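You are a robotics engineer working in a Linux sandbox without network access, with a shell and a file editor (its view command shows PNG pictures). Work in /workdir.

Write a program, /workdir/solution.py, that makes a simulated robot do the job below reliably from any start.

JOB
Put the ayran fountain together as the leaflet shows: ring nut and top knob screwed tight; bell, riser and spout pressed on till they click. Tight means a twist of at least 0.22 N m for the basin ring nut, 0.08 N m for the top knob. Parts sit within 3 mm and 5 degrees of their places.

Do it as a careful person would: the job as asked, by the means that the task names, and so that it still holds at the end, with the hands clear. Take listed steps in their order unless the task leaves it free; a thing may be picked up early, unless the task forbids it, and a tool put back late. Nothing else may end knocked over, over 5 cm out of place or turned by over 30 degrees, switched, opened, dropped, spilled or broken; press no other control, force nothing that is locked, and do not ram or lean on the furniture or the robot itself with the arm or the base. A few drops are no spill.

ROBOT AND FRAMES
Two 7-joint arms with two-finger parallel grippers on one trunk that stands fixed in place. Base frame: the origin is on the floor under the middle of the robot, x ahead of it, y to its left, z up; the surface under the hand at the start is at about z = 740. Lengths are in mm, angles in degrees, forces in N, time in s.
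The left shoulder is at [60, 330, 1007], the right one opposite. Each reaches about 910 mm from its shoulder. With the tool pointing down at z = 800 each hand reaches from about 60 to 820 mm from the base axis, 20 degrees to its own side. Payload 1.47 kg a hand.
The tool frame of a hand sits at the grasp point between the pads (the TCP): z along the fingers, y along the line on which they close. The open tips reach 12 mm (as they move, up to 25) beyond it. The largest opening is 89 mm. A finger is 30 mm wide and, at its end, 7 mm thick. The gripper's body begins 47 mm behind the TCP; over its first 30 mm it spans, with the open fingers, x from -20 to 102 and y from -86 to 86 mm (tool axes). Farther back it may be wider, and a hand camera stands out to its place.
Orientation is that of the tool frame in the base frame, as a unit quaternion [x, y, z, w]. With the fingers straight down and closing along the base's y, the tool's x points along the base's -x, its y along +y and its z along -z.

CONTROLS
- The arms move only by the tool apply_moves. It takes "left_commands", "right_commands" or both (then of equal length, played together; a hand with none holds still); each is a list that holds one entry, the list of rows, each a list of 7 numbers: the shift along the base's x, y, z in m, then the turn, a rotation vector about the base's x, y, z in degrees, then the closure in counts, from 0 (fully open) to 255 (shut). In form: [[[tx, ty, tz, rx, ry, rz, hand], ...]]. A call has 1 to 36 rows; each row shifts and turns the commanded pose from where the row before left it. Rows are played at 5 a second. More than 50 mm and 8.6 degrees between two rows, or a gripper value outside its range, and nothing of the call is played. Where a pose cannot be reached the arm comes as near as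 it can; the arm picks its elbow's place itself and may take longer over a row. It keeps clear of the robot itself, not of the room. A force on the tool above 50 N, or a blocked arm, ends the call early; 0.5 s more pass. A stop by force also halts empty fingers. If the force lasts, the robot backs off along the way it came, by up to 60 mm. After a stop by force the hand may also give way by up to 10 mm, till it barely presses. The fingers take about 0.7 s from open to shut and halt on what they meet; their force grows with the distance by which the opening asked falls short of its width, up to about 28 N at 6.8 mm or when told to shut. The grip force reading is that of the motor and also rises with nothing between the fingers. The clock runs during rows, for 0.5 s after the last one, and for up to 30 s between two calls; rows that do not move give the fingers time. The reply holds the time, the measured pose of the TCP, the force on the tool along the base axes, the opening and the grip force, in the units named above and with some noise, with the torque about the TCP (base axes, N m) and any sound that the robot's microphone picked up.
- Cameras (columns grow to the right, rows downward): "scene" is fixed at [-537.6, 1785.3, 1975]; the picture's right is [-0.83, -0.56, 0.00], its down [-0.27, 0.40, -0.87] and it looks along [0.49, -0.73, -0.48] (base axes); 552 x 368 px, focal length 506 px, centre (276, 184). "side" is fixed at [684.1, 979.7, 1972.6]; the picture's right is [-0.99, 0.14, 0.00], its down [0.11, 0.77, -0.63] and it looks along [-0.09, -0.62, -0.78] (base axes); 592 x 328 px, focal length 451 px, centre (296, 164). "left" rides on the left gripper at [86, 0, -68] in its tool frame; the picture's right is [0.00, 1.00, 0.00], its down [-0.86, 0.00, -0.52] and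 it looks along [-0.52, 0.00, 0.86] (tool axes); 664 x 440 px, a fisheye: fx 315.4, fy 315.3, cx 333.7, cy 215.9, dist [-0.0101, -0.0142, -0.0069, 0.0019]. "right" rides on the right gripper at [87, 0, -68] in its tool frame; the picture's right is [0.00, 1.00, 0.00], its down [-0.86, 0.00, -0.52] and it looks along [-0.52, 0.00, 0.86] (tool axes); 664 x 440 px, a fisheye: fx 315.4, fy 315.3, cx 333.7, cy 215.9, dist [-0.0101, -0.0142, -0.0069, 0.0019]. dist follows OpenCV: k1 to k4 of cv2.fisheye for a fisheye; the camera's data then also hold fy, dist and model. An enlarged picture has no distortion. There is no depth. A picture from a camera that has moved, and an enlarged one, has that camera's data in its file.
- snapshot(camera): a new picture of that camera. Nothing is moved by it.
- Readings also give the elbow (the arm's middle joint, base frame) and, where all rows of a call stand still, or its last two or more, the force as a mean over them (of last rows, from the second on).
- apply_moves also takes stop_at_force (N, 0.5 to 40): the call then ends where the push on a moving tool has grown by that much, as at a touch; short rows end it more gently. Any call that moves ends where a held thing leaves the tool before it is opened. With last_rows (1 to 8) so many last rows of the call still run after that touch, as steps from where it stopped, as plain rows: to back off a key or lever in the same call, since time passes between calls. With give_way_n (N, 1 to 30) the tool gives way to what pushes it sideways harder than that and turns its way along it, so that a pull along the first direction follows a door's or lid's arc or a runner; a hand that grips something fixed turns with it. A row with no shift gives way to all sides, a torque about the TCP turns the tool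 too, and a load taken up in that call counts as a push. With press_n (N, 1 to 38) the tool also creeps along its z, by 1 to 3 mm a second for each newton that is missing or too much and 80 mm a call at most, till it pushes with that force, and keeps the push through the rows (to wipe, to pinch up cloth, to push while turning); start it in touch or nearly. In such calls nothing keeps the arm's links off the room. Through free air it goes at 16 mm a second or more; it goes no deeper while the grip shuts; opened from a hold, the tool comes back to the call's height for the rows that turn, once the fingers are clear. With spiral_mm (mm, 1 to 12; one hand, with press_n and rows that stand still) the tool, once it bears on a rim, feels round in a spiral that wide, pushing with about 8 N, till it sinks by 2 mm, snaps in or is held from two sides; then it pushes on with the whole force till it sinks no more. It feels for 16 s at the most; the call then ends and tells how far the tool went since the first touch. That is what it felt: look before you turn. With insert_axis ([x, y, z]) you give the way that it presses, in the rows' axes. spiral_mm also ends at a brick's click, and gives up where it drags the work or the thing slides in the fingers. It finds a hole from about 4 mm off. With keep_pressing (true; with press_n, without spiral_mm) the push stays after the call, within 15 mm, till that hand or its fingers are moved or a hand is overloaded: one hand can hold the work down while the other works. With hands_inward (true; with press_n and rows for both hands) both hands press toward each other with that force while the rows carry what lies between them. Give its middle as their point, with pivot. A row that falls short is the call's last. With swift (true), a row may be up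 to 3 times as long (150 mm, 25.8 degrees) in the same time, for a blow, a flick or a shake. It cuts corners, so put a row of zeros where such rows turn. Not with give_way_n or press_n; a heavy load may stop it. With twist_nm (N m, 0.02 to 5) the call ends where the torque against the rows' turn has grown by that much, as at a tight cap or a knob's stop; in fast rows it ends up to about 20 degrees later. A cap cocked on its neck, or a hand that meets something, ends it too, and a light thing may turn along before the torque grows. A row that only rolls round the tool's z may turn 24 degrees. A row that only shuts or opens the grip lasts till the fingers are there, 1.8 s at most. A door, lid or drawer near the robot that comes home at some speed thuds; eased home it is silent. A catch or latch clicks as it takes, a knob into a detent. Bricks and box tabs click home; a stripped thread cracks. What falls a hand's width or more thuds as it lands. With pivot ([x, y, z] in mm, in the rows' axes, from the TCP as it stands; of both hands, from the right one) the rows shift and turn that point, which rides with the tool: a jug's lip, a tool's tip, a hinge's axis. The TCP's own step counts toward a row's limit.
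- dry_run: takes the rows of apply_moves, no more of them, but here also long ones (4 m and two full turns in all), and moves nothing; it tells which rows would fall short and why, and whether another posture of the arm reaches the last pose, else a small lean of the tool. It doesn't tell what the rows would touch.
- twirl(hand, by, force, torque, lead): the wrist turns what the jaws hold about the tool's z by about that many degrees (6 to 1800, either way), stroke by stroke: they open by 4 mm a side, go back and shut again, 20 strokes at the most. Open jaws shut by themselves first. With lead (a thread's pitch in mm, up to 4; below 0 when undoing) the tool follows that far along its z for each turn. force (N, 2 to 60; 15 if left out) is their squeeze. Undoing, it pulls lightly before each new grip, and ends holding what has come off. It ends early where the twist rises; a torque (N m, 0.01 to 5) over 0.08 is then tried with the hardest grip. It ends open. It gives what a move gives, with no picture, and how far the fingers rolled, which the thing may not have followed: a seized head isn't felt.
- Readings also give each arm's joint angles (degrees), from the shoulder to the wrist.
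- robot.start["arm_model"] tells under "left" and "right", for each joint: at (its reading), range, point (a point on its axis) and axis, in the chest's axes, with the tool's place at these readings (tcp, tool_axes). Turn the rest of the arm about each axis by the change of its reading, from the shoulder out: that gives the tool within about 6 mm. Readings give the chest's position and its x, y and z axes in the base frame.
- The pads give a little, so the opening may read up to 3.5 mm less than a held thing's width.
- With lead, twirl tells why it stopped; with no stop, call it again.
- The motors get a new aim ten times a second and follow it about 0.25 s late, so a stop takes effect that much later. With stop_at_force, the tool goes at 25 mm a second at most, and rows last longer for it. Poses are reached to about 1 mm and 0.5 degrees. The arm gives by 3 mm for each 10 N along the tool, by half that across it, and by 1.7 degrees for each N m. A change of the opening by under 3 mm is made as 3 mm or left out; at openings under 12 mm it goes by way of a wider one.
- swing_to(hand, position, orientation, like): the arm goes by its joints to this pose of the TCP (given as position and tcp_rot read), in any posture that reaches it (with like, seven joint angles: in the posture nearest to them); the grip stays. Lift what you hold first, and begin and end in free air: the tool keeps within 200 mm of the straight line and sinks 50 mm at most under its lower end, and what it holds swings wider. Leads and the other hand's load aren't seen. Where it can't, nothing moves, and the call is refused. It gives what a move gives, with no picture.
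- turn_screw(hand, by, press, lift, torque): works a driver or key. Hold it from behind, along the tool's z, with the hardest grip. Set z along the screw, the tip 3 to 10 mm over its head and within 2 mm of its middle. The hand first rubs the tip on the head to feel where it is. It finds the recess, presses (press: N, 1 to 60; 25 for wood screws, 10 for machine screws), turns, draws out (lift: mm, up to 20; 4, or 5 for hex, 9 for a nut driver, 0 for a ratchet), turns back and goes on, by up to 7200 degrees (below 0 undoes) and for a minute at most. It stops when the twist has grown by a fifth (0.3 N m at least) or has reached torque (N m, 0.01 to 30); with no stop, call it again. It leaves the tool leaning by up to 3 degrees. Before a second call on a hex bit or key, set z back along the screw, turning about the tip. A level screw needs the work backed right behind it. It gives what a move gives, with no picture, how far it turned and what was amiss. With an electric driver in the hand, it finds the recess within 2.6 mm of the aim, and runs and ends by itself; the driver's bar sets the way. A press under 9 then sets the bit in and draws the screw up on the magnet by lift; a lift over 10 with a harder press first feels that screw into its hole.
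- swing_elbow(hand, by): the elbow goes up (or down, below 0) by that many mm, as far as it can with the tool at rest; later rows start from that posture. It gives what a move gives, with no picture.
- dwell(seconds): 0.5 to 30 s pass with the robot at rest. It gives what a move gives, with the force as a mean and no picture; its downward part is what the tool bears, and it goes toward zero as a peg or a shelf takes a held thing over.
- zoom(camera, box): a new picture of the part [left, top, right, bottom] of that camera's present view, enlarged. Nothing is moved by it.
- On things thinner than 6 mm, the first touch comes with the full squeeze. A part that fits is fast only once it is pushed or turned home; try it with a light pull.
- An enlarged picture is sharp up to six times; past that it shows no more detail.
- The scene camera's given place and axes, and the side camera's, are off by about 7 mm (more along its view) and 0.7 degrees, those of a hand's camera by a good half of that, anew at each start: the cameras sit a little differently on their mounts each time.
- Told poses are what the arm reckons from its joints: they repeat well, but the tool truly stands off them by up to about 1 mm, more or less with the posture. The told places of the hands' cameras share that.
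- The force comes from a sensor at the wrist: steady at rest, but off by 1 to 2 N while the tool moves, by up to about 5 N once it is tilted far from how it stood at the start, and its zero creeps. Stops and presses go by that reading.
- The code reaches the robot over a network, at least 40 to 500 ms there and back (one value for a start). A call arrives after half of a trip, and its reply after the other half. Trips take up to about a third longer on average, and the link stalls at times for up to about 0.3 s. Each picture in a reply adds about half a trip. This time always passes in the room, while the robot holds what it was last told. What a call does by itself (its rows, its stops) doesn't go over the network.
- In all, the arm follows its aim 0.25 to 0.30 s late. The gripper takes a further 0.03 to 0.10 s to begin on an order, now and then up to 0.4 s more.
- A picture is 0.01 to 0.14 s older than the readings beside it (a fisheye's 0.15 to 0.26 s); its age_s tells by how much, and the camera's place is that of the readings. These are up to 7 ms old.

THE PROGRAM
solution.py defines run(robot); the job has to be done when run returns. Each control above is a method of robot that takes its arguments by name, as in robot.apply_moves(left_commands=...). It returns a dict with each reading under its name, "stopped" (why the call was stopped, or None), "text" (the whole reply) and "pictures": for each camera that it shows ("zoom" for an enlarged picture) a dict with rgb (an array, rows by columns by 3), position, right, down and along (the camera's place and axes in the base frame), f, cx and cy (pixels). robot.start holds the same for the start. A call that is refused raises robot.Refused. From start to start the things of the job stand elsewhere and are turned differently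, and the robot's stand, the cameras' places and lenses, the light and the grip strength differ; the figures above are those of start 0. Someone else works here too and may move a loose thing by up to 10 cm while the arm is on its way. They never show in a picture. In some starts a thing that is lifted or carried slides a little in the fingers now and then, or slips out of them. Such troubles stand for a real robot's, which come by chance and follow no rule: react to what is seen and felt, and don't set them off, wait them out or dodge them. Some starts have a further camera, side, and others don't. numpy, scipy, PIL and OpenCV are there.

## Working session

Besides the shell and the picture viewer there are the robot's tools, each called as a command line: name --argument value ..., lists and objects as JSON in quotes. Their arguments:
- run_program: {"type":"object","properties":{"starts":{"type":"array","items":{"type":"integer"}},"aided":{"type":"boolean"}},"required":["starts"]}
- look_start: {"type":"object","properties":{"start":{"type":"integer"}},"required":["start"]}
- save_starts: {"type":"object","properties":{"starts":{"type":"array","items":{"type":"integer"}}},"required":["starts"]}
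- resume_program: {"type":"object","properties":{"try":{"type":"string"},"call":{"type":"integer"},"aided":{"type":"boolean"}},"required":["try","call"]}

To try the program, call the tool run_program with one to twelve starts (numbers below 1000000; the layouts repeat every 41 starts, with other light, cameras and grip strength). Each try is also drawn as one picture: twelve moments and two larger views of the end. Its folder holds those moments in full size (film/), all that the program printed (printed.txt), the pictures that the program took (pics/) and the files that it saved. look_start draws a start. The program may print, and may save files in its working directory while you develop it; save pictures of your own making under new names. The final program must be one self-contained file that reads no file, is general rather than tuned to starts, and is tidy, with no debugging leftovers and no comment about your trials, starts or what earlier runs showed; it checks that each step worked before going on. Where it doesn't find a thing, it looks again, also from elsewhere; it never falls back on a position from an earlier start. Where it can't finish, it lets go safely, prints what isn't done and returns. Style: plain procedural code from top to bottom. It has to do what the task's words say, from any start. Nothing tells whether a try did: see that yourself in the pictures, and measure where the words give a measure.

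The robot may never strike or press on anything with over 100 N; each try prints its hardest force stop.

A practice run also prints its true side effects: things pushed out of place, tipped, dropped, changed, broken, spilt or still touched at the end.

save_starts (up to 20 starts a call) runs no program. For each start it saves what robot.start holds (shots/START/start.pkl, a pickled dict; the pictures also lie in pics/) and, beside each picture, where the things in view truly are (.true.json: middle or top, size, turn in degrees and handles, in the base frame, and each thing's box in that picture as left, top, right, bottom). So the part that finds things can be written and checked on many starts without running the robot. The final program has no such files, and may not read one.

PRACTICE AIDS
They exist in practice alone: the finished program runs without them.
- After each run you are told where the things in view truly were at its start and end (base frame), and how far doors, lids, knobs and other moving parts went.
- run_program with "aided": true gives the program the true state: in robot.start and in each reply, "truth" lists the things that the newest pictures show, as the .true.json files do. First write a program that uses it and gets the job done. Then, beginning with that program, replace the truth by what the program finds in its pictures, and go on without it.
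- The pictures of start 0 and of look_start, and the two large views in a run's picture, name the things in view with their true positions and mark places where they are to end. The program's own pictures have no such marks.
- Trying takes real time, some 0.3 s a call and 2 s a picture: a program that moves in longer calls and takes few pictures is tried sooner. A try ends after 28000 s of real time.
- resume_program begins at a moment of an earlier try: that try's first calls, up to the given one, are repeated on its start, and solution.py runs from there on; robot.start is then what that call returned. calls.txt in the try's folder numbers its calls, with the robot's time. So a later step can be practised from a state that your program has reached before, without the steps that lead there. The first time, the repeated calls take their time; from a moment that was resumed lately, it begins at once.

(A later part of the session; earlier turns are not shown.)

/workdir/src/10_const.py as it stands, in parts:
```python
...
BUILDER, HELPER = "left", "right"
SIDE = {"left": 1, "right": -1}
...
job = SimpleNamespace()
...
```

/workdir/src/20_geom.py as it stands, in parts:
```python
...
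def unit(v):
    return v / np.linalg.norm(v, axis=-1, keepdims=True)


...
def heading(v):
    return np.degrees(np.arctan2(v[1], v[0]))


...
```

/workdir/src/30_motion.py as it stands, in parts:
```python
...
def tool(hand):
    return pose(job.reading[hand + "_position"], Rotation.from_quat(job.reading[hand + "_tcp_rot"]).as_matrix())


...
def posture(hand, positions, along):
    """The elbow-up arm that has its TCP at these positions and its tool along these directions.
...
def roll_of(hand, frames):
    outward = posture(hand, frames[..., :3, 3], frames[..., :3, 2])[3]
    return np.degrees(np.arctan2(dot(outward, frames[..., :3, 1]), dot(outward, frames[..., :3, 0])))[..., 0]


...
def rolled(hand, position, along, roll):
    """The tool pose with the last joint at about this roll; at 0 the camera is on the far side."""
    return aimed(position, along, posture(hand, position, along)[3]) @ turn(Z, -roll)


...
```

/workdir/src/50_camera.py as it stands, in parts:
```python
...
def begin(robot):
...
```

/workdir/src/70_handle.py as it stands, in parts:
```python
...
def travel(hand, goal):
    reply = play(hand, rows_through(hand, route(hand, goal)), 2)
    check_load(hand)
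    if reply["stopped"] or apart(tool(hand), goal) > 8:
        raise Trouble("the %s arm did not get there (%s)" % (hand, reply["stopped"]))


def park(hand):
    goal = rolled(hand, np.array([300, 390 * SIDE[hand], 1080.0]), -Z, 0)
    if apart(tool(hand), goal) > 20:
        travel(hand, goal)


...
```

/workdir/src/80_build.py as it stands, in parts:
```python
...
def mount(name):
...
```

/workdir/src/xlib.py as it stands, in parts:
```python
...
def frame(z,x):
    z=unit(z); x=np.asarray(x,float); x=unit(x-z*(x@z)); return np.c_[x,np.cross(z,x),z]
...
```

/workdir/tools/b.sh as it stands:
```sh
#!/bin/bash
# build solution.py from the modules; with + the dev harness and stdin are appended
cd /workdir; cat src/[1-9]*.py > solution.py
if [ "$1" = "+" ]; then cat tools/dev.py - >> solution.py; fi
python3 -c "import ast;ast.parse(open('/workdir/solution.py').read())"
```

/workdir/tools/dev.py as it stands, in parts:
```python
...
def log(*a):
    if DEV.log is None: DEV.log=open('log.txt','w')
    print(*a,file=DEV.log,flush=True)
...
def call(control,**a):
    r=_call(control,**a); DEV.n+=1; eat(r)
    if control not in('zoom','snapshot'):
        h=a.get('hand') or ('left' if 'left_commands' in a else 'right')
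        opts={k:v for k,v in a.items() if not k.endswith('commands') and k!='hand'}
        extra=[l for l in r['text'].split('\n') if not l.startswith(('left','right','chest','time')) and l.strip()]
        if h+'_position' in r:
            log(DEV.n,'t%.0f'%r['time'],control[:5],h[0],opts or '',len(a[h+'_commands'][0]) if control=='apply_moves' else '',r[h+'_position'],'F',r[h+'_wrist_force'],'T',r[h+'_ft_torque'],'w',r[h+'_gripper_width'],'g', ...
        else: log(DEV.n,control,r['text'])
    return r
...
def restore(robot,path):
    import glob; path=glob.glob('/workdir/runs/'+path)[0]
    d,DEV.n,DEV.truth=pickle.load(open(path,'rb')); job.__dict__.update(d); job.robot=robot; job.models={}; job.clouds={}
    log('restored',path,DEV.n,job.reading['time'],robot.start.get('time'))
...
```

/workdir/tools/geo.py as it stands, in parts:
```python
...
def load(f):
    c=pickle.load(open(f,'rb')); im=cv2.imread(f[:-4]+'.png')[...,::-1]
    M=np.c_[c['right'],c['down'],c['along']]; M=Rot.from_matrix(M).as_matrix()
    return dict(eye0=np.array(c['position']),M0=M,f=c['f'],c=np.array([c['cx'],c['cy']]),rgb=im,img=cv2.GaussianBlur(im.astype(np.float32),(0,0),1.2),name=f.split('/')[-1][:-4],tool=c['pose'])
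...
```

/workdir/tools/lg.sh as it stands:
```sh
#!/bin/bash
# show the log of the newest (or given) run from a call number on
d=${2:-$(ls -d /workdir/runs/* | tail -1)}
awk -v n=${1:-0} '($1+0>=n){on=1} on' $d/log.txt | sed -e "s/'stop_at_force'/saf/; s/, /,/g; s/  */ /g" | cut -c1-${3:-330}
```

View /workdir/runs/024_start17/film.png

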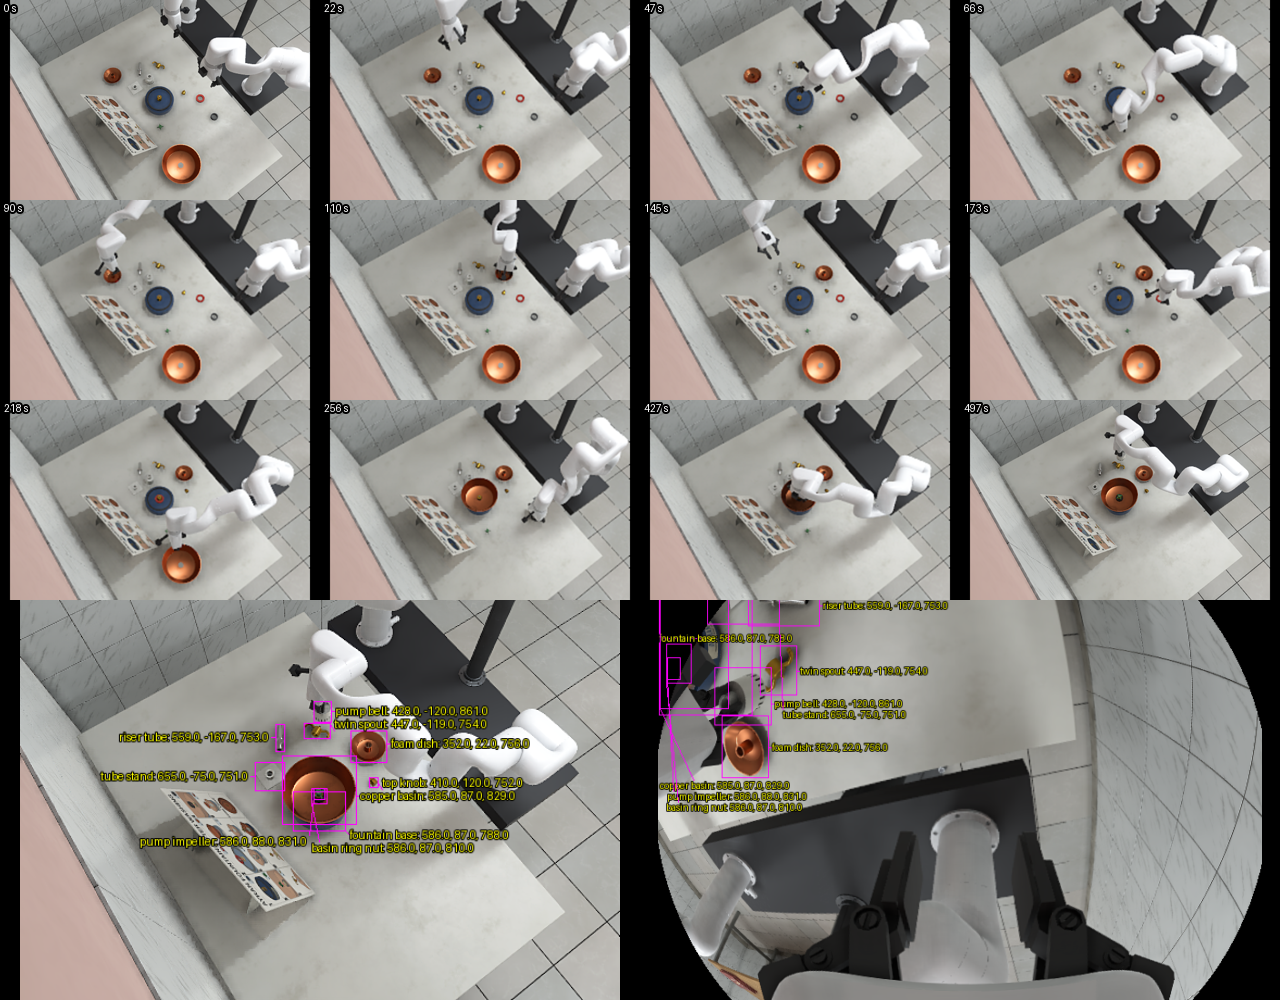

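```bash
cd /workdir; python3 - <<'E'
import pickle,glob
for s in ('17','0'):
  for f in sorted(glob.glob('runs/024_start%s/cp_*.pkl'%s),key=lambda f:int(f[:-4].split('_')[-1])):
    d,n,_=pickle.load(open(f,'rb')); r=d['reading']
    print(n,r['left_position'],r['left_joint angles'],r['left_elbow'],'| R',r['right_joint angles'],r['right_elbow'])
st=pickle.load(open('shots/0/start.pkl','rb'))
import pprint; pprint.pprint(st['arm_model'],width=200,compact=True)
E
python3 - <<'E'
p='/workdir/tools/dev.py'; s=open(p).read()
s=s.replace("""extra=[l for l in r['text'].split('\\n') if not l.startswith(('left','right','chest','time')) and l.strip()]""","""extra=[l for l in r['text'].split('\\n') if not l.startswith(('left_','right_','chest','time','left joints allow','right joints allow')) and l.strip()]""")
s=s.replace("""r[h+'_finger_force'],'|'""","""r[h+'_finger_force'],'J',[round(x) for x in r[h+'_joint angles']],'E',[round(x) for x in r[h+'_elbow']],'|'""")
open(p,'w').write(s)
E
tools/b.sh + <<'E'
def run(robot):
    restore(robot,'024_start17/cp_mount_bell_179.pkl')
    try: mount('bell')
    except Trouble as t: print(job.reading['text'])
    for by in (100,200,200):
        r=call('swing_elbow',hand='left',by=by); print(r['text'])
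E
```

```text
6 [300.0, 390.6, 1080.1] [13.7, -48.5, -16.6, 135.2, -12.5, 91.7, 16.1] [-117.2, 388.9, 1238.9] | R [-4.3, -45.5, -6.1, 135.4, -4.2, 90.1, 5.5] [-112.1, -322.9, 1250.0]
33 [571.0, 396.1, 1061.7] [25.3, 13.4, -45.8, 89.4, 24.3, 87.1, -112.5] [170.0, 320.1, 1284.1] | R [-8.3, -45.5, -3.7, 135.6, -2.4, 89.7, 3.1] [-110.9, -308.9, 1249.8]
86 [588.1, 345.3, 954.1] [101.1, -92.0, -82.0, 97.8, -32.4, 77.4, -73.6] [167.3, 608.1, 1004.1] | R [-74.4, -60.0, 31.4, 133.2, 27.5, 101.1, -37.6] [23.9, -100.1, 1191.9]
109 [587.6, 87.7, 876.1] [159.5, -41.8, -121.4, 94.6, -38.0, 66.3, 39.3] [278.1, 363.0, 1207.2] | R [-75.0, -60.3, 31.6, 133.2, 27.8, 101.4, -38.0] [25.8, -98.1, 1190.9]
132 [480.5, 19.2, 908.4] [105.3, 22.1, -65.8, 118.9, -3.1, 45.0, -14.0] [72.0, 192.2, 1269.9] | R [-75.0, -60.3, 31.6, 133.2, 27.8, 101.4, -38.0] [25.8, -98.1, 1190.9]
158 [586.0, 86.3, 894.6] [150.7, -60.6, -96.9, 91.9, -60.9, 83.2, -97.0] [310.9, 411.0, 1145.1] | R [-74.6, -60.1, 31.5, 133.2, 27.7, 101.2, -37.7] [25.1, -98.9, 1191.9]
179 [587.0, 88.4, 922.4] [155.9, -40.4, -115.2, 92.4, -37.5, 71.5, 60.5] [267.9, 371.0, 1215.0] | R [-74.5, -60.1, 31.5, 133.2, 27.6, 101.2, -37.7] [25.1, -98.9, 1191.9]
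6 [299.7, 390.1, 1080.0] [-13.9, -45.4, -0.2, 135.5, 0.0, 89.8, -0.1] [-107.0, 289.1, 1250.1] | R [12.0, -47.8, -15.8, 135.1, -11.4, 91.5, 14.9] [-115.9, -381.9, 1241.1]
27 [573.8, 141.1, 1069.8] [12.6, 9.5, 1.3, 90.8, 15.7, 76.0, -79.4] [156.9, 307.1, 1287.1] | R [6.5, -47.0, -12.3, 135.4, -9.2, 90.9, 11.9] [-117.1, -361.0, 1243.9]
113 [657.1, 386.9, 963.6] [-32.1, 45.6, 11.0, 67.9, 47.4, 96.3, -119.7] [273.1, 452.0, 1175.0] | R [-37.5, -47.5, 14.2, 135.3, 10.6, 91.4, -13.5] [-76.1, -209.1, 1241.9]
134 [655.0, 128.8, 877.7] [22.1, 35.9, -4.6, 81.6, 3.0, 63.0, 39.5] [260.1, 253.0, 1214.0] | R [-37.5, -47.5, 14.2, 135.3, 10.6, 91.4, -13.5] [-76.1, -209.1, 1241.9]
161 [551.1, 58.5, 903.5] [31.3, 16.1, 5.0, 110.9, -32.0, 49.2, -0.5] [169.9, 257.9, 1273.9] | R [-37.5, -47.5, 14.1, 135.3, 10.6, 91.4, -13.5] [-76.1, -209.1, 1241.9]
183 [654.2, 128.2, 893.6] [13.3, 35.0, 7.6, 80.6, -5.0, 65.0, -13.1] [263.1, 274.9, 1216.9] | R [-37.3, -47.5, 14.0, 135.3, 10.5, 91.3, -13.4] [-77.0, -210.0, 1243.1]
203 [654.5, 128.4, 921.1] [14.4, 34.0, 6.2, 77.5, -4.0, 69.3, -30.3] [259.1, 273.1, 1221.3] | R [-37.3, -47.5, 14.0, 135.3, 10.5, 91.3, -13.3] [-77.0, -210.0, 1243.1]
223 [648.3, 130.6, 918.1] [18.9, 32.3, -0.2, 80.5, 0.1, 67.6, -3.0] [250.1, 265.2, 1227.1] | R [-37.3, -47.5, 14.0, 135.3, 10.5, 91.3, -13.3] [-77.0, -210.0, 1243.1]
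266 [651.2, 129.7, 961.8] [33.8, 33.9, -22.0, 73.1, 12.1, 76.0, -9.5] [240.0, 233.0, 1223.1] | R [-146.2, 54.2, 153.2, 134.2, -21.7, 96.4, 28.9] [-101.0, -466.9, 1215.9]
289 [653.8, 127.5, 984.0] [33.3, 33.3, -21.5, 70.5, 11.5, 78.0, -9.2] [239.0, 235.2, 1225.0] | R [-146.1, 54.2, 153.2, 134.2, -21.7, 96.4, 28.9] [-101.0, -466.9, 1215.9]
326 [650.5, 130.5, 1003.5] [47.8, 38.5, -47.7, 68.0, 28.1, 84.3, -92.5] [230.0, 200.1, 1213.8] | R [-141.6, 56.4, 151.2, 133.9, -23.7, 98.0, 31.7] [-95.8, -486.2, 1207.0]
{'left': {'at': [39.65, -14.84, -14.01, 116.72, -3.63, 77.71, -153.13],
          'axis': [[0.0, 0.0, -1.0], [0.6381, 0.7699, 0.0], [0.1972, -0.1634, -0.9667], [0.439, 0.8963, -0.062], [-0.8716, 0.4416, 0.2126], [0.452, 0.892, -0.0001], [-0.0001, 0.0002, 1.0]],
          'point': [[60.0, 330.0, 0.0], [60.0, 330.0, 0.0], [2.2, 377.9, 283.2], [48.2, 356.2, 296.3], [363.7, 201.9, 299.0], [363.7, 201.9, 299.0], [431.5, 167.6, 202.0]],
          'range': [[-175.0, 175.0], [-116.0, 118.0], [-175.0, 175.0], [-3.0, 181.0], [-175.0, 175.0], [-95.0, 178.0], [-175.0, 175.0]],
          'slides': [False, False, False, False, False, False, False],
          'tcp': [431.5, 167.5, 52.2],
          'tool_axes': [[-1.0, 0.0, -0.0001], [0.0, 1.0, -0.0002], [0.0001, -0.0002, -1.0]]},
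 'right': {'at': [82.45, -28.16, -47.83, 116.58, -20.44, 83.55, -139.34],
           'axis': [[0.0, 0.0, 1.0], [-0.9913, 0.1315, 0.0], [-0.062, -0.4678, 0.8817], [-0.5796, 0.7361, 0.3497], [0.7545, 0.6469, -0.1112], [-0.6507, 0.7594, 0.0028], [-0.001, 0.0029, -1.0]],
           'point': [[60.0, -330.0, 0.0], [60.0, -330.0, 0.0], [41.8, -467.1, 258.3], [84.5, -441.4, 275.0], [366.8, -235.3, 309.0], [366.8, -235.3, 309.0], [424.4, -185.5, 212.0]],
           'range': [[-175.0, 175.0], [-116.0, 118.0], [-175.0, 175.0], [-3.0, 181.0], [-175.0, 175.0], [-95.0, 178.0], [-175.0, 175.0]],
           'slides': [False, False, False, False, False, False, False],
           'tcp': [424.2, -185.1, 62.3],
           'tool_axes': [[-1.0, 0.0011, 0.001], [0.0011, 1.0, 0.0029], [-0.001, 0.0029, -1.0]]}}
```

resume_program --try "024_start17" --call 179

```text
start 17: the program ran to its end; ended at 488 s after 13 calls; force stops 0; side effects: af bell is still touched; picture: runs/025_start17/film.png
truly, at the start (base frame, mm): fountain base middle [586.0, 87.0, 788.0], turned 4.0 degrees; basin gasket middle [370.0, 210.0, 744.0], turned 40.0 degrees; copper basin middle [705.0, 463.0, 770.0], turned 84.0 degrees; pump impeller middle [672.0, 218.0, 749.0], turned 66.0 degrees; foam dish middle [726.0, -220.0, 756.0], turned -28.0 degrees; basin ring nut middle [376.0, 350.0, 748.0], turned 160.0 degrees; pump bell middle [553.0, -66.0, 770.0], turned -89.0 degrees; riser tube middle [559.0, -167.0, 753.0], turned -62.0 degrees; twin spout middle [447.0, -119.0, 754.0], turned -63.0 degrees; top knob middle [428.0, 121.0, 751.0], turned -144.0 degrees; tube stand middle [655.0, -75.0, 751.0], turned -90.0 degrees
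truly, at the end (base frame, mm): fountain base middle [586.0, 87.0, 788.0], turned 4.0 degrees; basin gasket middle [586.0, 88.0, 794.0], turned 45.0 degrees; copper basin middle [585.0, 87.0, 829.0], turned 45.0 degrees; pump impeller middle [586.0, 88.0, 831.0], turned 88.0 degrees; foam dish middle [352.0, 22.0, 756.0], turned 2.0 degrees; basin ring nut middle [586.0, 87.0, 810.0], turned 128.0 degrees; pump bell middle [553.0, -66.0, 860.0], turned -89.0 degrees; riser tube middle [559.0, -167.0, 753.0], turned -62.0 degrees; twin spout middle [447.0, -119.0, 754.0], turned -63.0 degrees; top knob middle [410.0, 120.0, 752.0], turned -174.0 degrees; tube stand middle [655.0, -75.0, 751.0], turned -90.0 degrees; leaflet middle [872.0, 110.0, 873.0], turned -83.0 degrees
 the tool's z of: [150.0, -190.0]
chest position: [0.1, 0.1, 1007.0]
chest axes: [[1.0, 0.0, 0.0], [0.0, 1.0, 0.0], [0.0, 0.0, 1.0]]
time: 486.1
left_position: [553.8, -64.8, 901.6]
left_tcp_rot: [-0.706, 0.708, 0.0, 0.001]
left_wrist_force: [0.0, 0.3, -0.5]
left_ft_torque: [-0.03, 0.02, -0.01]
left_gripper_width: 26.0
left_finger_force: 28.0
left_joint angles: [175.4, -70.7, -91.9, 74.0, -71.0, 93.5, -20.4]
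left_elbow: [340.0, 299.9, 1101.9]
left hand out of reach, approached as far as the arm can: row 1
right_position: [300.7, -390.0, 1080.3]
right_tcp_rot: [0.993, -0.122, 0.002, 0.0]
right_wrist_force: [-0.5, 0.6, -0.2]
right_ft_torque: [-0.07, -0.08, -0.02]
right_gripper_width: 42.8
right_finger_force: 0.0
right_joint angles: [-74.5, -60.1, 31.5, 133.2, 27.6, 101.2, -37.7]
right_elbow: [25.0, -99.9, 1192.0]
chest position: [0.1, 0.1, 1007.0]
chest axes: [[1.0, 0.0, 0.0], [0.0, 1.0, 0.0], [0.0, 0.0, 1.0]]
time: 487.0
left_position: [553.9, -64.8, 901.6]
left_tcp_rot: [-0.706, 0.708, 0.0, 0.001]
left_wrist_force: [-0.1, 0.3, -0.5]
left_ft_torque: [-0.03, 0.01, -0.01]
left_gripper_width: 26.0
left_finger_force: 28.2
left_joint angles: [175.4, -70.7, -91.9, 74.0, -71.0, 93.5, -20.4]
left_elbow: [340.0, 299.9, 1101.9]
left hand out of reach, approached as far as the arm can: row 1
right_position: [300.7, -390.0, 1080.3]
right_tcp_rot: [0.993, -0.122, 0.002, 0.0]
right_wrist_force: [-0.7, 0.7, -0.2]
right_ft_torque: [-0.1, -0.11, -0.01]
right_gripper_width: 42.8
right_finger_force: 0.1
right_joint angles: [-74.5, -60.1, 31.5, 133.2, 27.6, 101.2, -37.7]
right_elbow: [25.0, -99.9, 1192.0]
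chest position: [0.1, 0.1, 1007.0]
chest axes: [[1.0, 0.0, 0.0], [0.0, 1.0, 0.0], [0.0, 0.0, 1.0]]
time: 487.9
left_position: [553.9, -64.8, 901.6]
left_tcp_rot: [-0.706, 0.708, 0.0, 0.001]
left_wrist_force: [0.0, 0.4, -0.4]
left_ft_torque: [-0.04, 0.02, -0.01]
left_gripper_width: 26.0
left_finger_force: 27.6
left_joint angles: [175.4, -70.7, -91.9, 74.0, -71.0, 93.5, -20.4]
left_elbow: [340.0, 299.9, 1101.9]
left hand out of reach, approached as far as the arm can: row 1
right_position: [300.7, -390.0, 1080.3]
right_tcp_rot: [0.993, -0.122, 0.002, 0.0]
right_wrist_force: [-0.7, 0.5, -0.2]
right_ft_torque: [-0.07, -0.11, -0.01]
right_gripper_width: 42.8
right_finger_force: 0.1
right_joint angles: [-74.5, -60.1, 31.5, 133.2, 27.6, 101.2, -37.7]
right_elbow: [25.0, -99.9, 1192.0]
chest position: [0.1, 0.1, 1007.0]
chest axes: [[1.0, 0.0, 0.0], [0.0, 1.0, 0.0], [0.0, 0.0, 1.0]]
```

```bash
cd /workdir; tools/lg.sh 179 "" 400
```

```text
180 t469 apply l 1 [586.8,88.7,922.0] F [0.2,0.0,-0.1] T [0.0,0.06,-0.01] w 46.1 g 0.0 J [156,-40,-115,92,-38,72,60] E [268,371,1215] | 
181 t475 apply l 23 [554.2,-64.6,872.3] F [0.1,0.1,0.0] T [-0.01,0.03,0.0] w 46.1 g 0.0 J [174,-74,-92,76,-74,92,-20] E [346,305,1087] | 
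182 FIT look_closely ['bell'] 0.77 at [553.7 -65.8 739.9] moved [-0.6 -1.4 -0.2] [-0. -0. 0.]
183 t476 apply l 1 [554.1,-64.7,872.4] F [0.0,0.0,0.0] T [-0.01,0.03,0.0] w 46.1 g 0.0 J [174,-74,-92,76,-74,92,-20] E [346,305,1087] | 
184 t477 apply l 4 [554.2,-66.4,840.2] F [0.0,0.2,0.1] T [-0.02,0.02,0.0] w 46.1 g 0.0 J [174,-76,-94,78,-75,89,-19] E [349,307,1074] | 
185 t479 apply l {saf: 6} 7 [553.4,-65.0,811.8] F [0.2,0.1,-0.1] T [-0.01,0.04,0.0] w 46.1 g 0.1 J [174,-78,-96,79,-77,86,-18] E [352,310,1063] | 
186 t481 apply l 1 [553.2,-65.4,812.1] F [0.0,0.1,0.1] T [-0.02,0.03,0.0] w 26.0 g 27.6 J [174,-78,-96,79,-77,86,-18] E [351,309,1064] | 
187 t482 apply l 3 [553.2,-65.4,812.1] F [0.0,0.2,0.0] T [-0.03,0.03,0.0] w 26.0 g 27.8 J [174,-78,-96,79,-77,86,-18] E [351,309,1064] | 
188 t484 apply l 6 [553.4,-65.7,856.9] F [0.0,0.3,-0.5] T [-0.04,0.02,-0.01] w 26.0 g 27.3 J [174,-74,-94,77,-74,90,-19] E [347,306,1083] | 
>> set_on bell call 188
189 t485 apply l 24 [553.8,-64.9,901.9] F [0.0,0.3,-0.4] T [-0.03,0.02,-0.01] w 26.0 g 27.5 J [175,-71,-92,74,-71,94,-20] E [340,300,1102] | left hand out of reach,approached as far as the arm can: row 3 (row 3: joint 1 at its end (1 is at the shoulder); short by 22.0 mm and 0.0 degrees)
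!! set_on Trouble the left arm did not get there (None)
190 t486 swing l {'by': 100} [553.8,-64.8,901.6] F [0.0,0.3,-0.5] T [-0.03,0.02,-0.01] w 26.0 g 28.0 J [175,-71,-92,74,-71,94,-20] E [340,300,1102] | left hand out of reach,approached as far as the arm can: row 1
191 t487 swing l {'by': 200} [553.9,-64.8,901.6] F [-0.1,0.3,-0.5] T [-0.03,0.01,-0.01] w 26.0 g 28.2 J [175,-71,-92,74,-71,94,-20] E [340,300,1102] | left hand out of reach,approached as far as the arm can: row 1
192 t488 swing l {'by': 200} [553.9,-64.8,901.6] F [0.0,0.4,-0.4] T [-0.04,0.02,-0.01] w 26.0 g 27.6 J [175,-71,-92,74,-71,94,-20] E [340,300,1102] | left hand out of reach,approached as far as the arm can: row 1
```

```bash
cd /workdir; tools/b.sh + <<'E'
def like_of(hand,frame):
    along=frame[:3,2]; wrist,stretch,forearm,outward=posture(hand,frame[:3,3],along)
    J=job.reading[hand+'_joint angles']
    ahead=unit((wrist-job.shoulder[hand])*(1,1,0)); aside=np.cross(Z,ahead)
    elbow=wrist-351.2*forearm-job.shoulder[hand]
    j2=np.degrees(np.arctan2(elbow@ahead,elbow[2]))-10
    j5=np.degrees(np.arctan2(along@aside,along@np.cross(aside,forearm)))
    return [-SIDE[hand]*heading(ahead),j2,0,J[3],SIDE[hand]*j5,J[5],SIDE[hand]*roll_of(hand,frame)]
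def run(robot):
    begin(robot); job.at={}
    def st(h):
        L=[float(x) for x in like_of(h,tool(h))]; log('like',np.round(L))
        call('swing_to',hand=h,position=job.reading[h+'_position'],orientation=job.reading[h+'_tcp_rot'],like=L)
    for h in (BUILDER,HELPER):
        s=SIDE[h]
        st(h); park(h)
    for h in (BUILDER,HELPER):
        s=SIDE[h]
        for k,(p,al,roll) in enumerate([((600,100*s,1000),(0,0,-1),-90),((400,-100*s,1000),(0,0,-1),90),((450,450*s,1000),(0,0,-1),0),((450,0,1000),(0,-s,-1),60),((570,200*s,1070),(0,s,-1),-90),((300,390*s,1080),(0,0,-1),0)]*2):
            travel(h,rolled(h,np.array(p,float),unit(np.array(al,float)),roll))
            if k<6: call('swing_elbow',hand=h,by=200)
            else: st(h)
E
```

```text
(no output)
```

run_program --starts '[0]' --aided true

```text
start 0: the program ran to its end; ended at 244 s after 60 calls; force stops 0; side effects: none; picture: runs/026_start0/film.png
truly, at the start (base frame, mm): fountain base middle [687.0, 117.0, 788.0], turned 91.0 degrees; basin gasket middle [430.0, -79.0, 744.0], turned -171.0 degrees; copper basin middle [588.0, 370.0, 770.0], turned -16.0 degrees; pump impeller middle [331.0, 254.0, 749.0], turned -152.0 degrees; foam dish middle [613.0, -281.0, 756.0], turned 1.0 degrees; basin ring nut middle [446.0, 58.0, 748.0], turned 100.0 degrees; pump bell middle [564.0, -170.0, 770.0], turned -60.0 degrees; riser tube middle [579.0, -55.0, 753.0], turned 21.0 degrees; twin spout middle [830.0, -232.0, 754.0], turned 92.0 degrees; top knob middle [538.0, -386.0, 751.0], turned 99.0 degrees; tube stand middle [655.0, -125.0, 751.0], turned -90.0 degrees
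truly, at the end (base frame, mm): fountain base middle [687.0, 117.0, 788.0], turned 91.0 degrees; basin gasket middle [430.0, -79.0, 744.0], turned -171.0 degrees; copper basin middle [588.0, 370.0, 770.0], turned -16.0 degrees; pump impeller middle [331.0, 254.0, 749.0], turned -152.0 degrees; foam dish middle [613.0, -281.0, 756.0], turned 1.0 degrees; basin ring nut middle [446.0, 58.0, 748.0], turned 100.0 degrees; pump bell middle [564.0, -170.0, 770.0], turned -60.0 degrees; riser tube middle [579.0, -55.0, 753.0], turned 21.0 degrees; twin spout middle [830.0, -232.0, 754.0], turned 92.0 degrees; top knob middle [538.0, -386.0, 751.0], turned 99.0 degrees
```

```bash
cd /workdir; cat $(ls -d runs/* | tail -1)/log.txt | sed 's/ F \[.*g [0-9.]* J/ J/; s/, /,/g; s/  */ /g; s/{.posi.*}//' | cut -c1-220
```

```text
like [ 24. -12. 0. 117. 0. 78. -156.]
1 t1 swing l  [431.4,167.4,1059.4] J [26,-14,-2,117,-1,78,-156] E [41,341,1304] | 
2 t9 apply l 35 [300.5,389.4,1080.0] J [-28,-46,8,136,6,90,-8] E [-92,242,1247] | 
like [ 22. -15. 0. 117. -0. 84. -158.]
3 t11 swing r  [424.5,-184.7,1068.8] J [22,-17,0,118,0,79,-158] E [28,-344,1303] | 
4 t19 apply r 35 [299.8,-389.7,1080.6] J [-30,-46,10,135,7,91,-9] E [-88,-235,1247] | 
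5 t24 apply l 22 [599.2,99.8,999.6] J [5,24,24,82,-10,76,-84] E [219,295,1256] | 
6 t26 swing l {'by': 200} [599.1,99.9,999.7] J [5,24,24,82,-10,76,-84] E [219,295,1256] | left hand out of reach,approached as far as the arm can: row 1
7 t34 apply l 36 [406.6,-93.8,999.8] J [36,15,17,94,-5,72,88] E [150,245,1278] | 
8 t35 apply l 4 [399.7,-99.5,999.6] J [37,15,17,94,-5,72,93] E [149,244,1277] | 
9 t36 swing l {'by': 200} [399.8,-99.4,999.7] J [37,15,17,94,-5,72,93] E [149,244,1277] | left hand out of reach,approached as far as the arm can: row 1
10 t42 apply l 23 [450.8,449.6,1000.0] J [6,-14,-21,125,-5,68,5] E [41,351,1303] | 
11 t43 swing l {'by': 200} [450.8,449.5,1000.0] J [6,-14,-21,125,-5,68,5] E [41,351,1303] | left hand out of reach,approached as far as the arm can: row 1
12 t49 apply l 24 [450.2,0.2,999.6] J [25,-5,2,128,56,49,60] E [82,317,1304] | 
13 t50 swing l {'by': 200} [450.2,0.3,999.6] J [25,-5,2,128,56,49,60] E [82,317,1304] | left hand out of reach,approached as far as the arm can: row 1
14 t58 apply l 36 [545.1,156.2,1055.2] J [28,19,5,80,-26,97,-57] E [186,259,1267] | 
15 t62 apply l 15 [569.8,198.4,1070.6] J [30,26,3,73,-39,106,-90] E [210,240,1248] | 
16 t63 swing l {'by': 200} [569.8,198.5,1070.6] J [30,26,3,73,-39,106,-90] E [210,240,1248] | left hand out of reach,approached as far as the arm can: row 1
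17 t70 apply l 30 [300.1,389.9,1079.4] J [1,-46,-9,135,-6,90,8] E [-114,340,1248] | 
18 t71 swing l {'by': 200} [300.2,389.9,1079.3] J [1,-46,-9,135,-6,90,8] E [-114,340,1248] | left hand out of reach,approached as far as the arm can: row 1
19 t76 apply l 22 [599.5,100.4,1000.3] J [28,22,-6,83,2,75,-92] E [203,261,1259] | 
like [ 23. 17. 0. 83. 0. 75. -90.]
20 t77 swing l  [599.4,100.3,1000.2] J [24,22,-1,83,0,75,-90] E [205,267,1259] | 
21 t85 apply l 36 [405.9,-94.2,999.9] J [54,14,-3,94,1,72,84] E [135,233,1278] | 
22 t87 apply l 4 [400.0,-100.0,1000.1] J [55,14,-3,94,1,72,89] E [134,232,1278] | 
like [52. 12. 0. 94. -0. 72. 90.]
23 t88 swing l  [400.1,-99.9,1000.0] J [52,14,0,94,0,72,90] E [136,234,1278] | 
24 t94 apply l 23 [449.8,450.0,1000.1] J [23,-16,-36,125,-10,69,9] E [34,375,1300] | 
like [-17. -9. 0. 125. 0. 69. 0.]
25 t95 swing l  [449.6,449.7,1000.3] J [-16,-13,-1,125,0,68,0] E [46,327,1304] | 
26 t101 apply l 24 [449.3,-0.0,1000.5] J [6,-6,21,128,58,50,60] E [77,310,1303] | 
like [ 28. -1. 0. 128. -56. 50. 60.]
27 t104 swing l  [449.3,-0.1,999.6] J [114,-40,-78,133,-4,30,102] E [181,474,1237] | 
28 t112 apply l 36 [542.1,153.4,1054.7] J [162,-41,-100,77,-57,116,-36] E [264,342,1223] | 
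29 t116 apply l 16 [569.8,200.5,1070.5] J [171,-44,-108,70,-72,128,-76] E [279,312,1208] | 
like [ 32. 19. 0. 70. 38. 128. -90.]
30 t120 swing l  [570.0,200.5,1070.9] J [39,26,-10,74,-35,103,-92] E [201,227,1248] | 
31 t127 apply l 31 [299.2,390.1,1079.8] J [11,-48,-15,135,-11,92,15] E [-117,378,1242] | 
like [-14. -39. 0. 135. 0. 92. 0.]
32 t128 swing l  [299.3,389.8,1080.0] J [-13,-45,0,136,0,90,1] E [-107,290,1250] | 
33 t134 apply r 21 [600.3,-100.1,1000.1] J [-12,29,47,82,-21,78,103] E [238,-328,1246] | 
34 t135 swing r {'by': 200} [600.3,-99.9,1000.4] J [-7,27,40,82,-17,77,100] E [231,-317,1250] | right hand out of reach,approached as far as the arm can: row 1
35 t143 apply r 36 [405.8,93.8,1000.3] J [-8,36,78,92,-36,81,-61] E [247,-303,1237] | 
36 t145 apply r 4 [399.5,99.8,1000.3] J [-7,37,79,92,-37,81,-66] E [250,-301,1235] | 
37 t147 swing r {'by': 200} [399.8,100.0,1000.4] J [46,14,7,94,-2,72,-89] E [140,-239,1279] | right hand out of reach,approached as far as the arm can: row 1
38 t154 apply r 32 [449.4,-450.7,1000.0] J [4,-14,-20,125,-5,68,4] E [39,-350,1303] | 
39 t156 swing r {'by': 200} [449.5,-450.7,1000.0] J [4,-14,-20,125,-5,68,4] E [39,-350,1303] | right hand out of reach,approached as far as the arm can: row 1
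40 t161 apply r 24 [449.5,1.0,1000.2] J [37,-6,-9,128,55,48,-59] E [84,-322,1304] | 
41 t162 swing r {'by': 200} [449.5,0.9,1000.3] J [37,-6,-9,128,55,48,-59] E [83,-323,1304] | right hand out of reach,approached as far as the arm can: row 1
42 t170 apply r 36 [544.5,-157.5,1054.4] J [43,19,-15,81,-21,95,55] E [173,-241,1268] | 
43 t174 apply r 15 [570.0,-201.1,1070.3] J [47,27,-21,74,-31,101,86] E [193,-215,1247] | 
44 t175 swing r {'by': 200} [570.0,-201.0,1070.2] J [47,27,-21,74,-31,101,86] E [193,-215,1247] | right hand out of reach,approached as far as the arm can: row 1
45 t182 apply r 31 [299.4,-389.9,1079.2] J [37,-56,-28,134,-23,98,31] E [-97,-481,1210] | 
46 t184 swing r {'by': 200} [299.1,-389.7,1079.5] J [6,-47,-12,136,-9,91,11] E [-117,-359,1245] | right hand out of reach,approached as far as the arm can: row 1
47 t189 apply r 22 [599.9,-100.4,999.7] J [16,22,9,83,-3,75,92] E [210,-278,1258] | 
like [23. 17. 0. 83. -0. 75. 90.]
48 t190 swing r  [600.0,-100.6,999.5] J [23,22,0,83,0,75,90] E [206,-268,1259] | 
49 t198 apply r 36 [405.8,94.8,999.5] J [23,16,32,94,-9,73,-79] E [164,-255,1276] | 
50 t200 apply r 4 [400.3,99.9,999.6] J [23,16,33,94,-9,73,-84] E [164,-254,1276] | 
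like [ 52. 12. 0. 94. -0. 73. -90.]
51 t202 swing r  [400.6,99.4,999.7] J [49,14,2,94,0,72,-90] E [138,-236,1279] | 
52 t209 apply r 32 [449.9,-449.6,999.6] J [8,-14,-23,125,-6,68,5] E [40,-354,1303] | 
like [-17. -9. 0. 125. 0. 68. 0.]
53 t210 swing r  [449.7,-449.9,999.6] J [-16,-13,-1,125,0,68,0] E [46,-327,1304] | 
54 t216 apply r 24 [449.4,0.0,1000.1] J [17,-6,10,128,58,50,-60] E [79,-314,1304] | 
like [ 28. -1. 0. 128. -56. 50. -60.]
55 t219 swing r  [448.9,0.8,999.2] J [122,-67,-78,130,-47,42,13] E [245,-529,1129] | 
56 t228 apply r 36 [544.0,-157.6,1056.2] J [168,-31,-117,78,-48,109,71] E [237,-320,1246] | 
57 t231 apply r 15 [569.6,-201.7,1070.6] J [174,-38,-118,71,-65,122,102] E [264,-304,1222] | 
like [ 32. 19. 0. 71. 38. 122. 90.]
58 t235 swing r  [569.9,-201.7,1070.0] J [53,27,-30,76,-28,99,83] E [186,-206,1247] | 
59 t242 apply r 30 [299.6,-389.6,1080.4] J [45,-59,-31,133,-27,101,36] E [-83,-511,1196] | 
like [-14. -39. 0. 133. -0. 101. -0.]
60 t244 swing r  [299.3,-389.9,1079.9] J [-24,-46,6,135,4,90,-6] E [-95,-253,1249] | 
```

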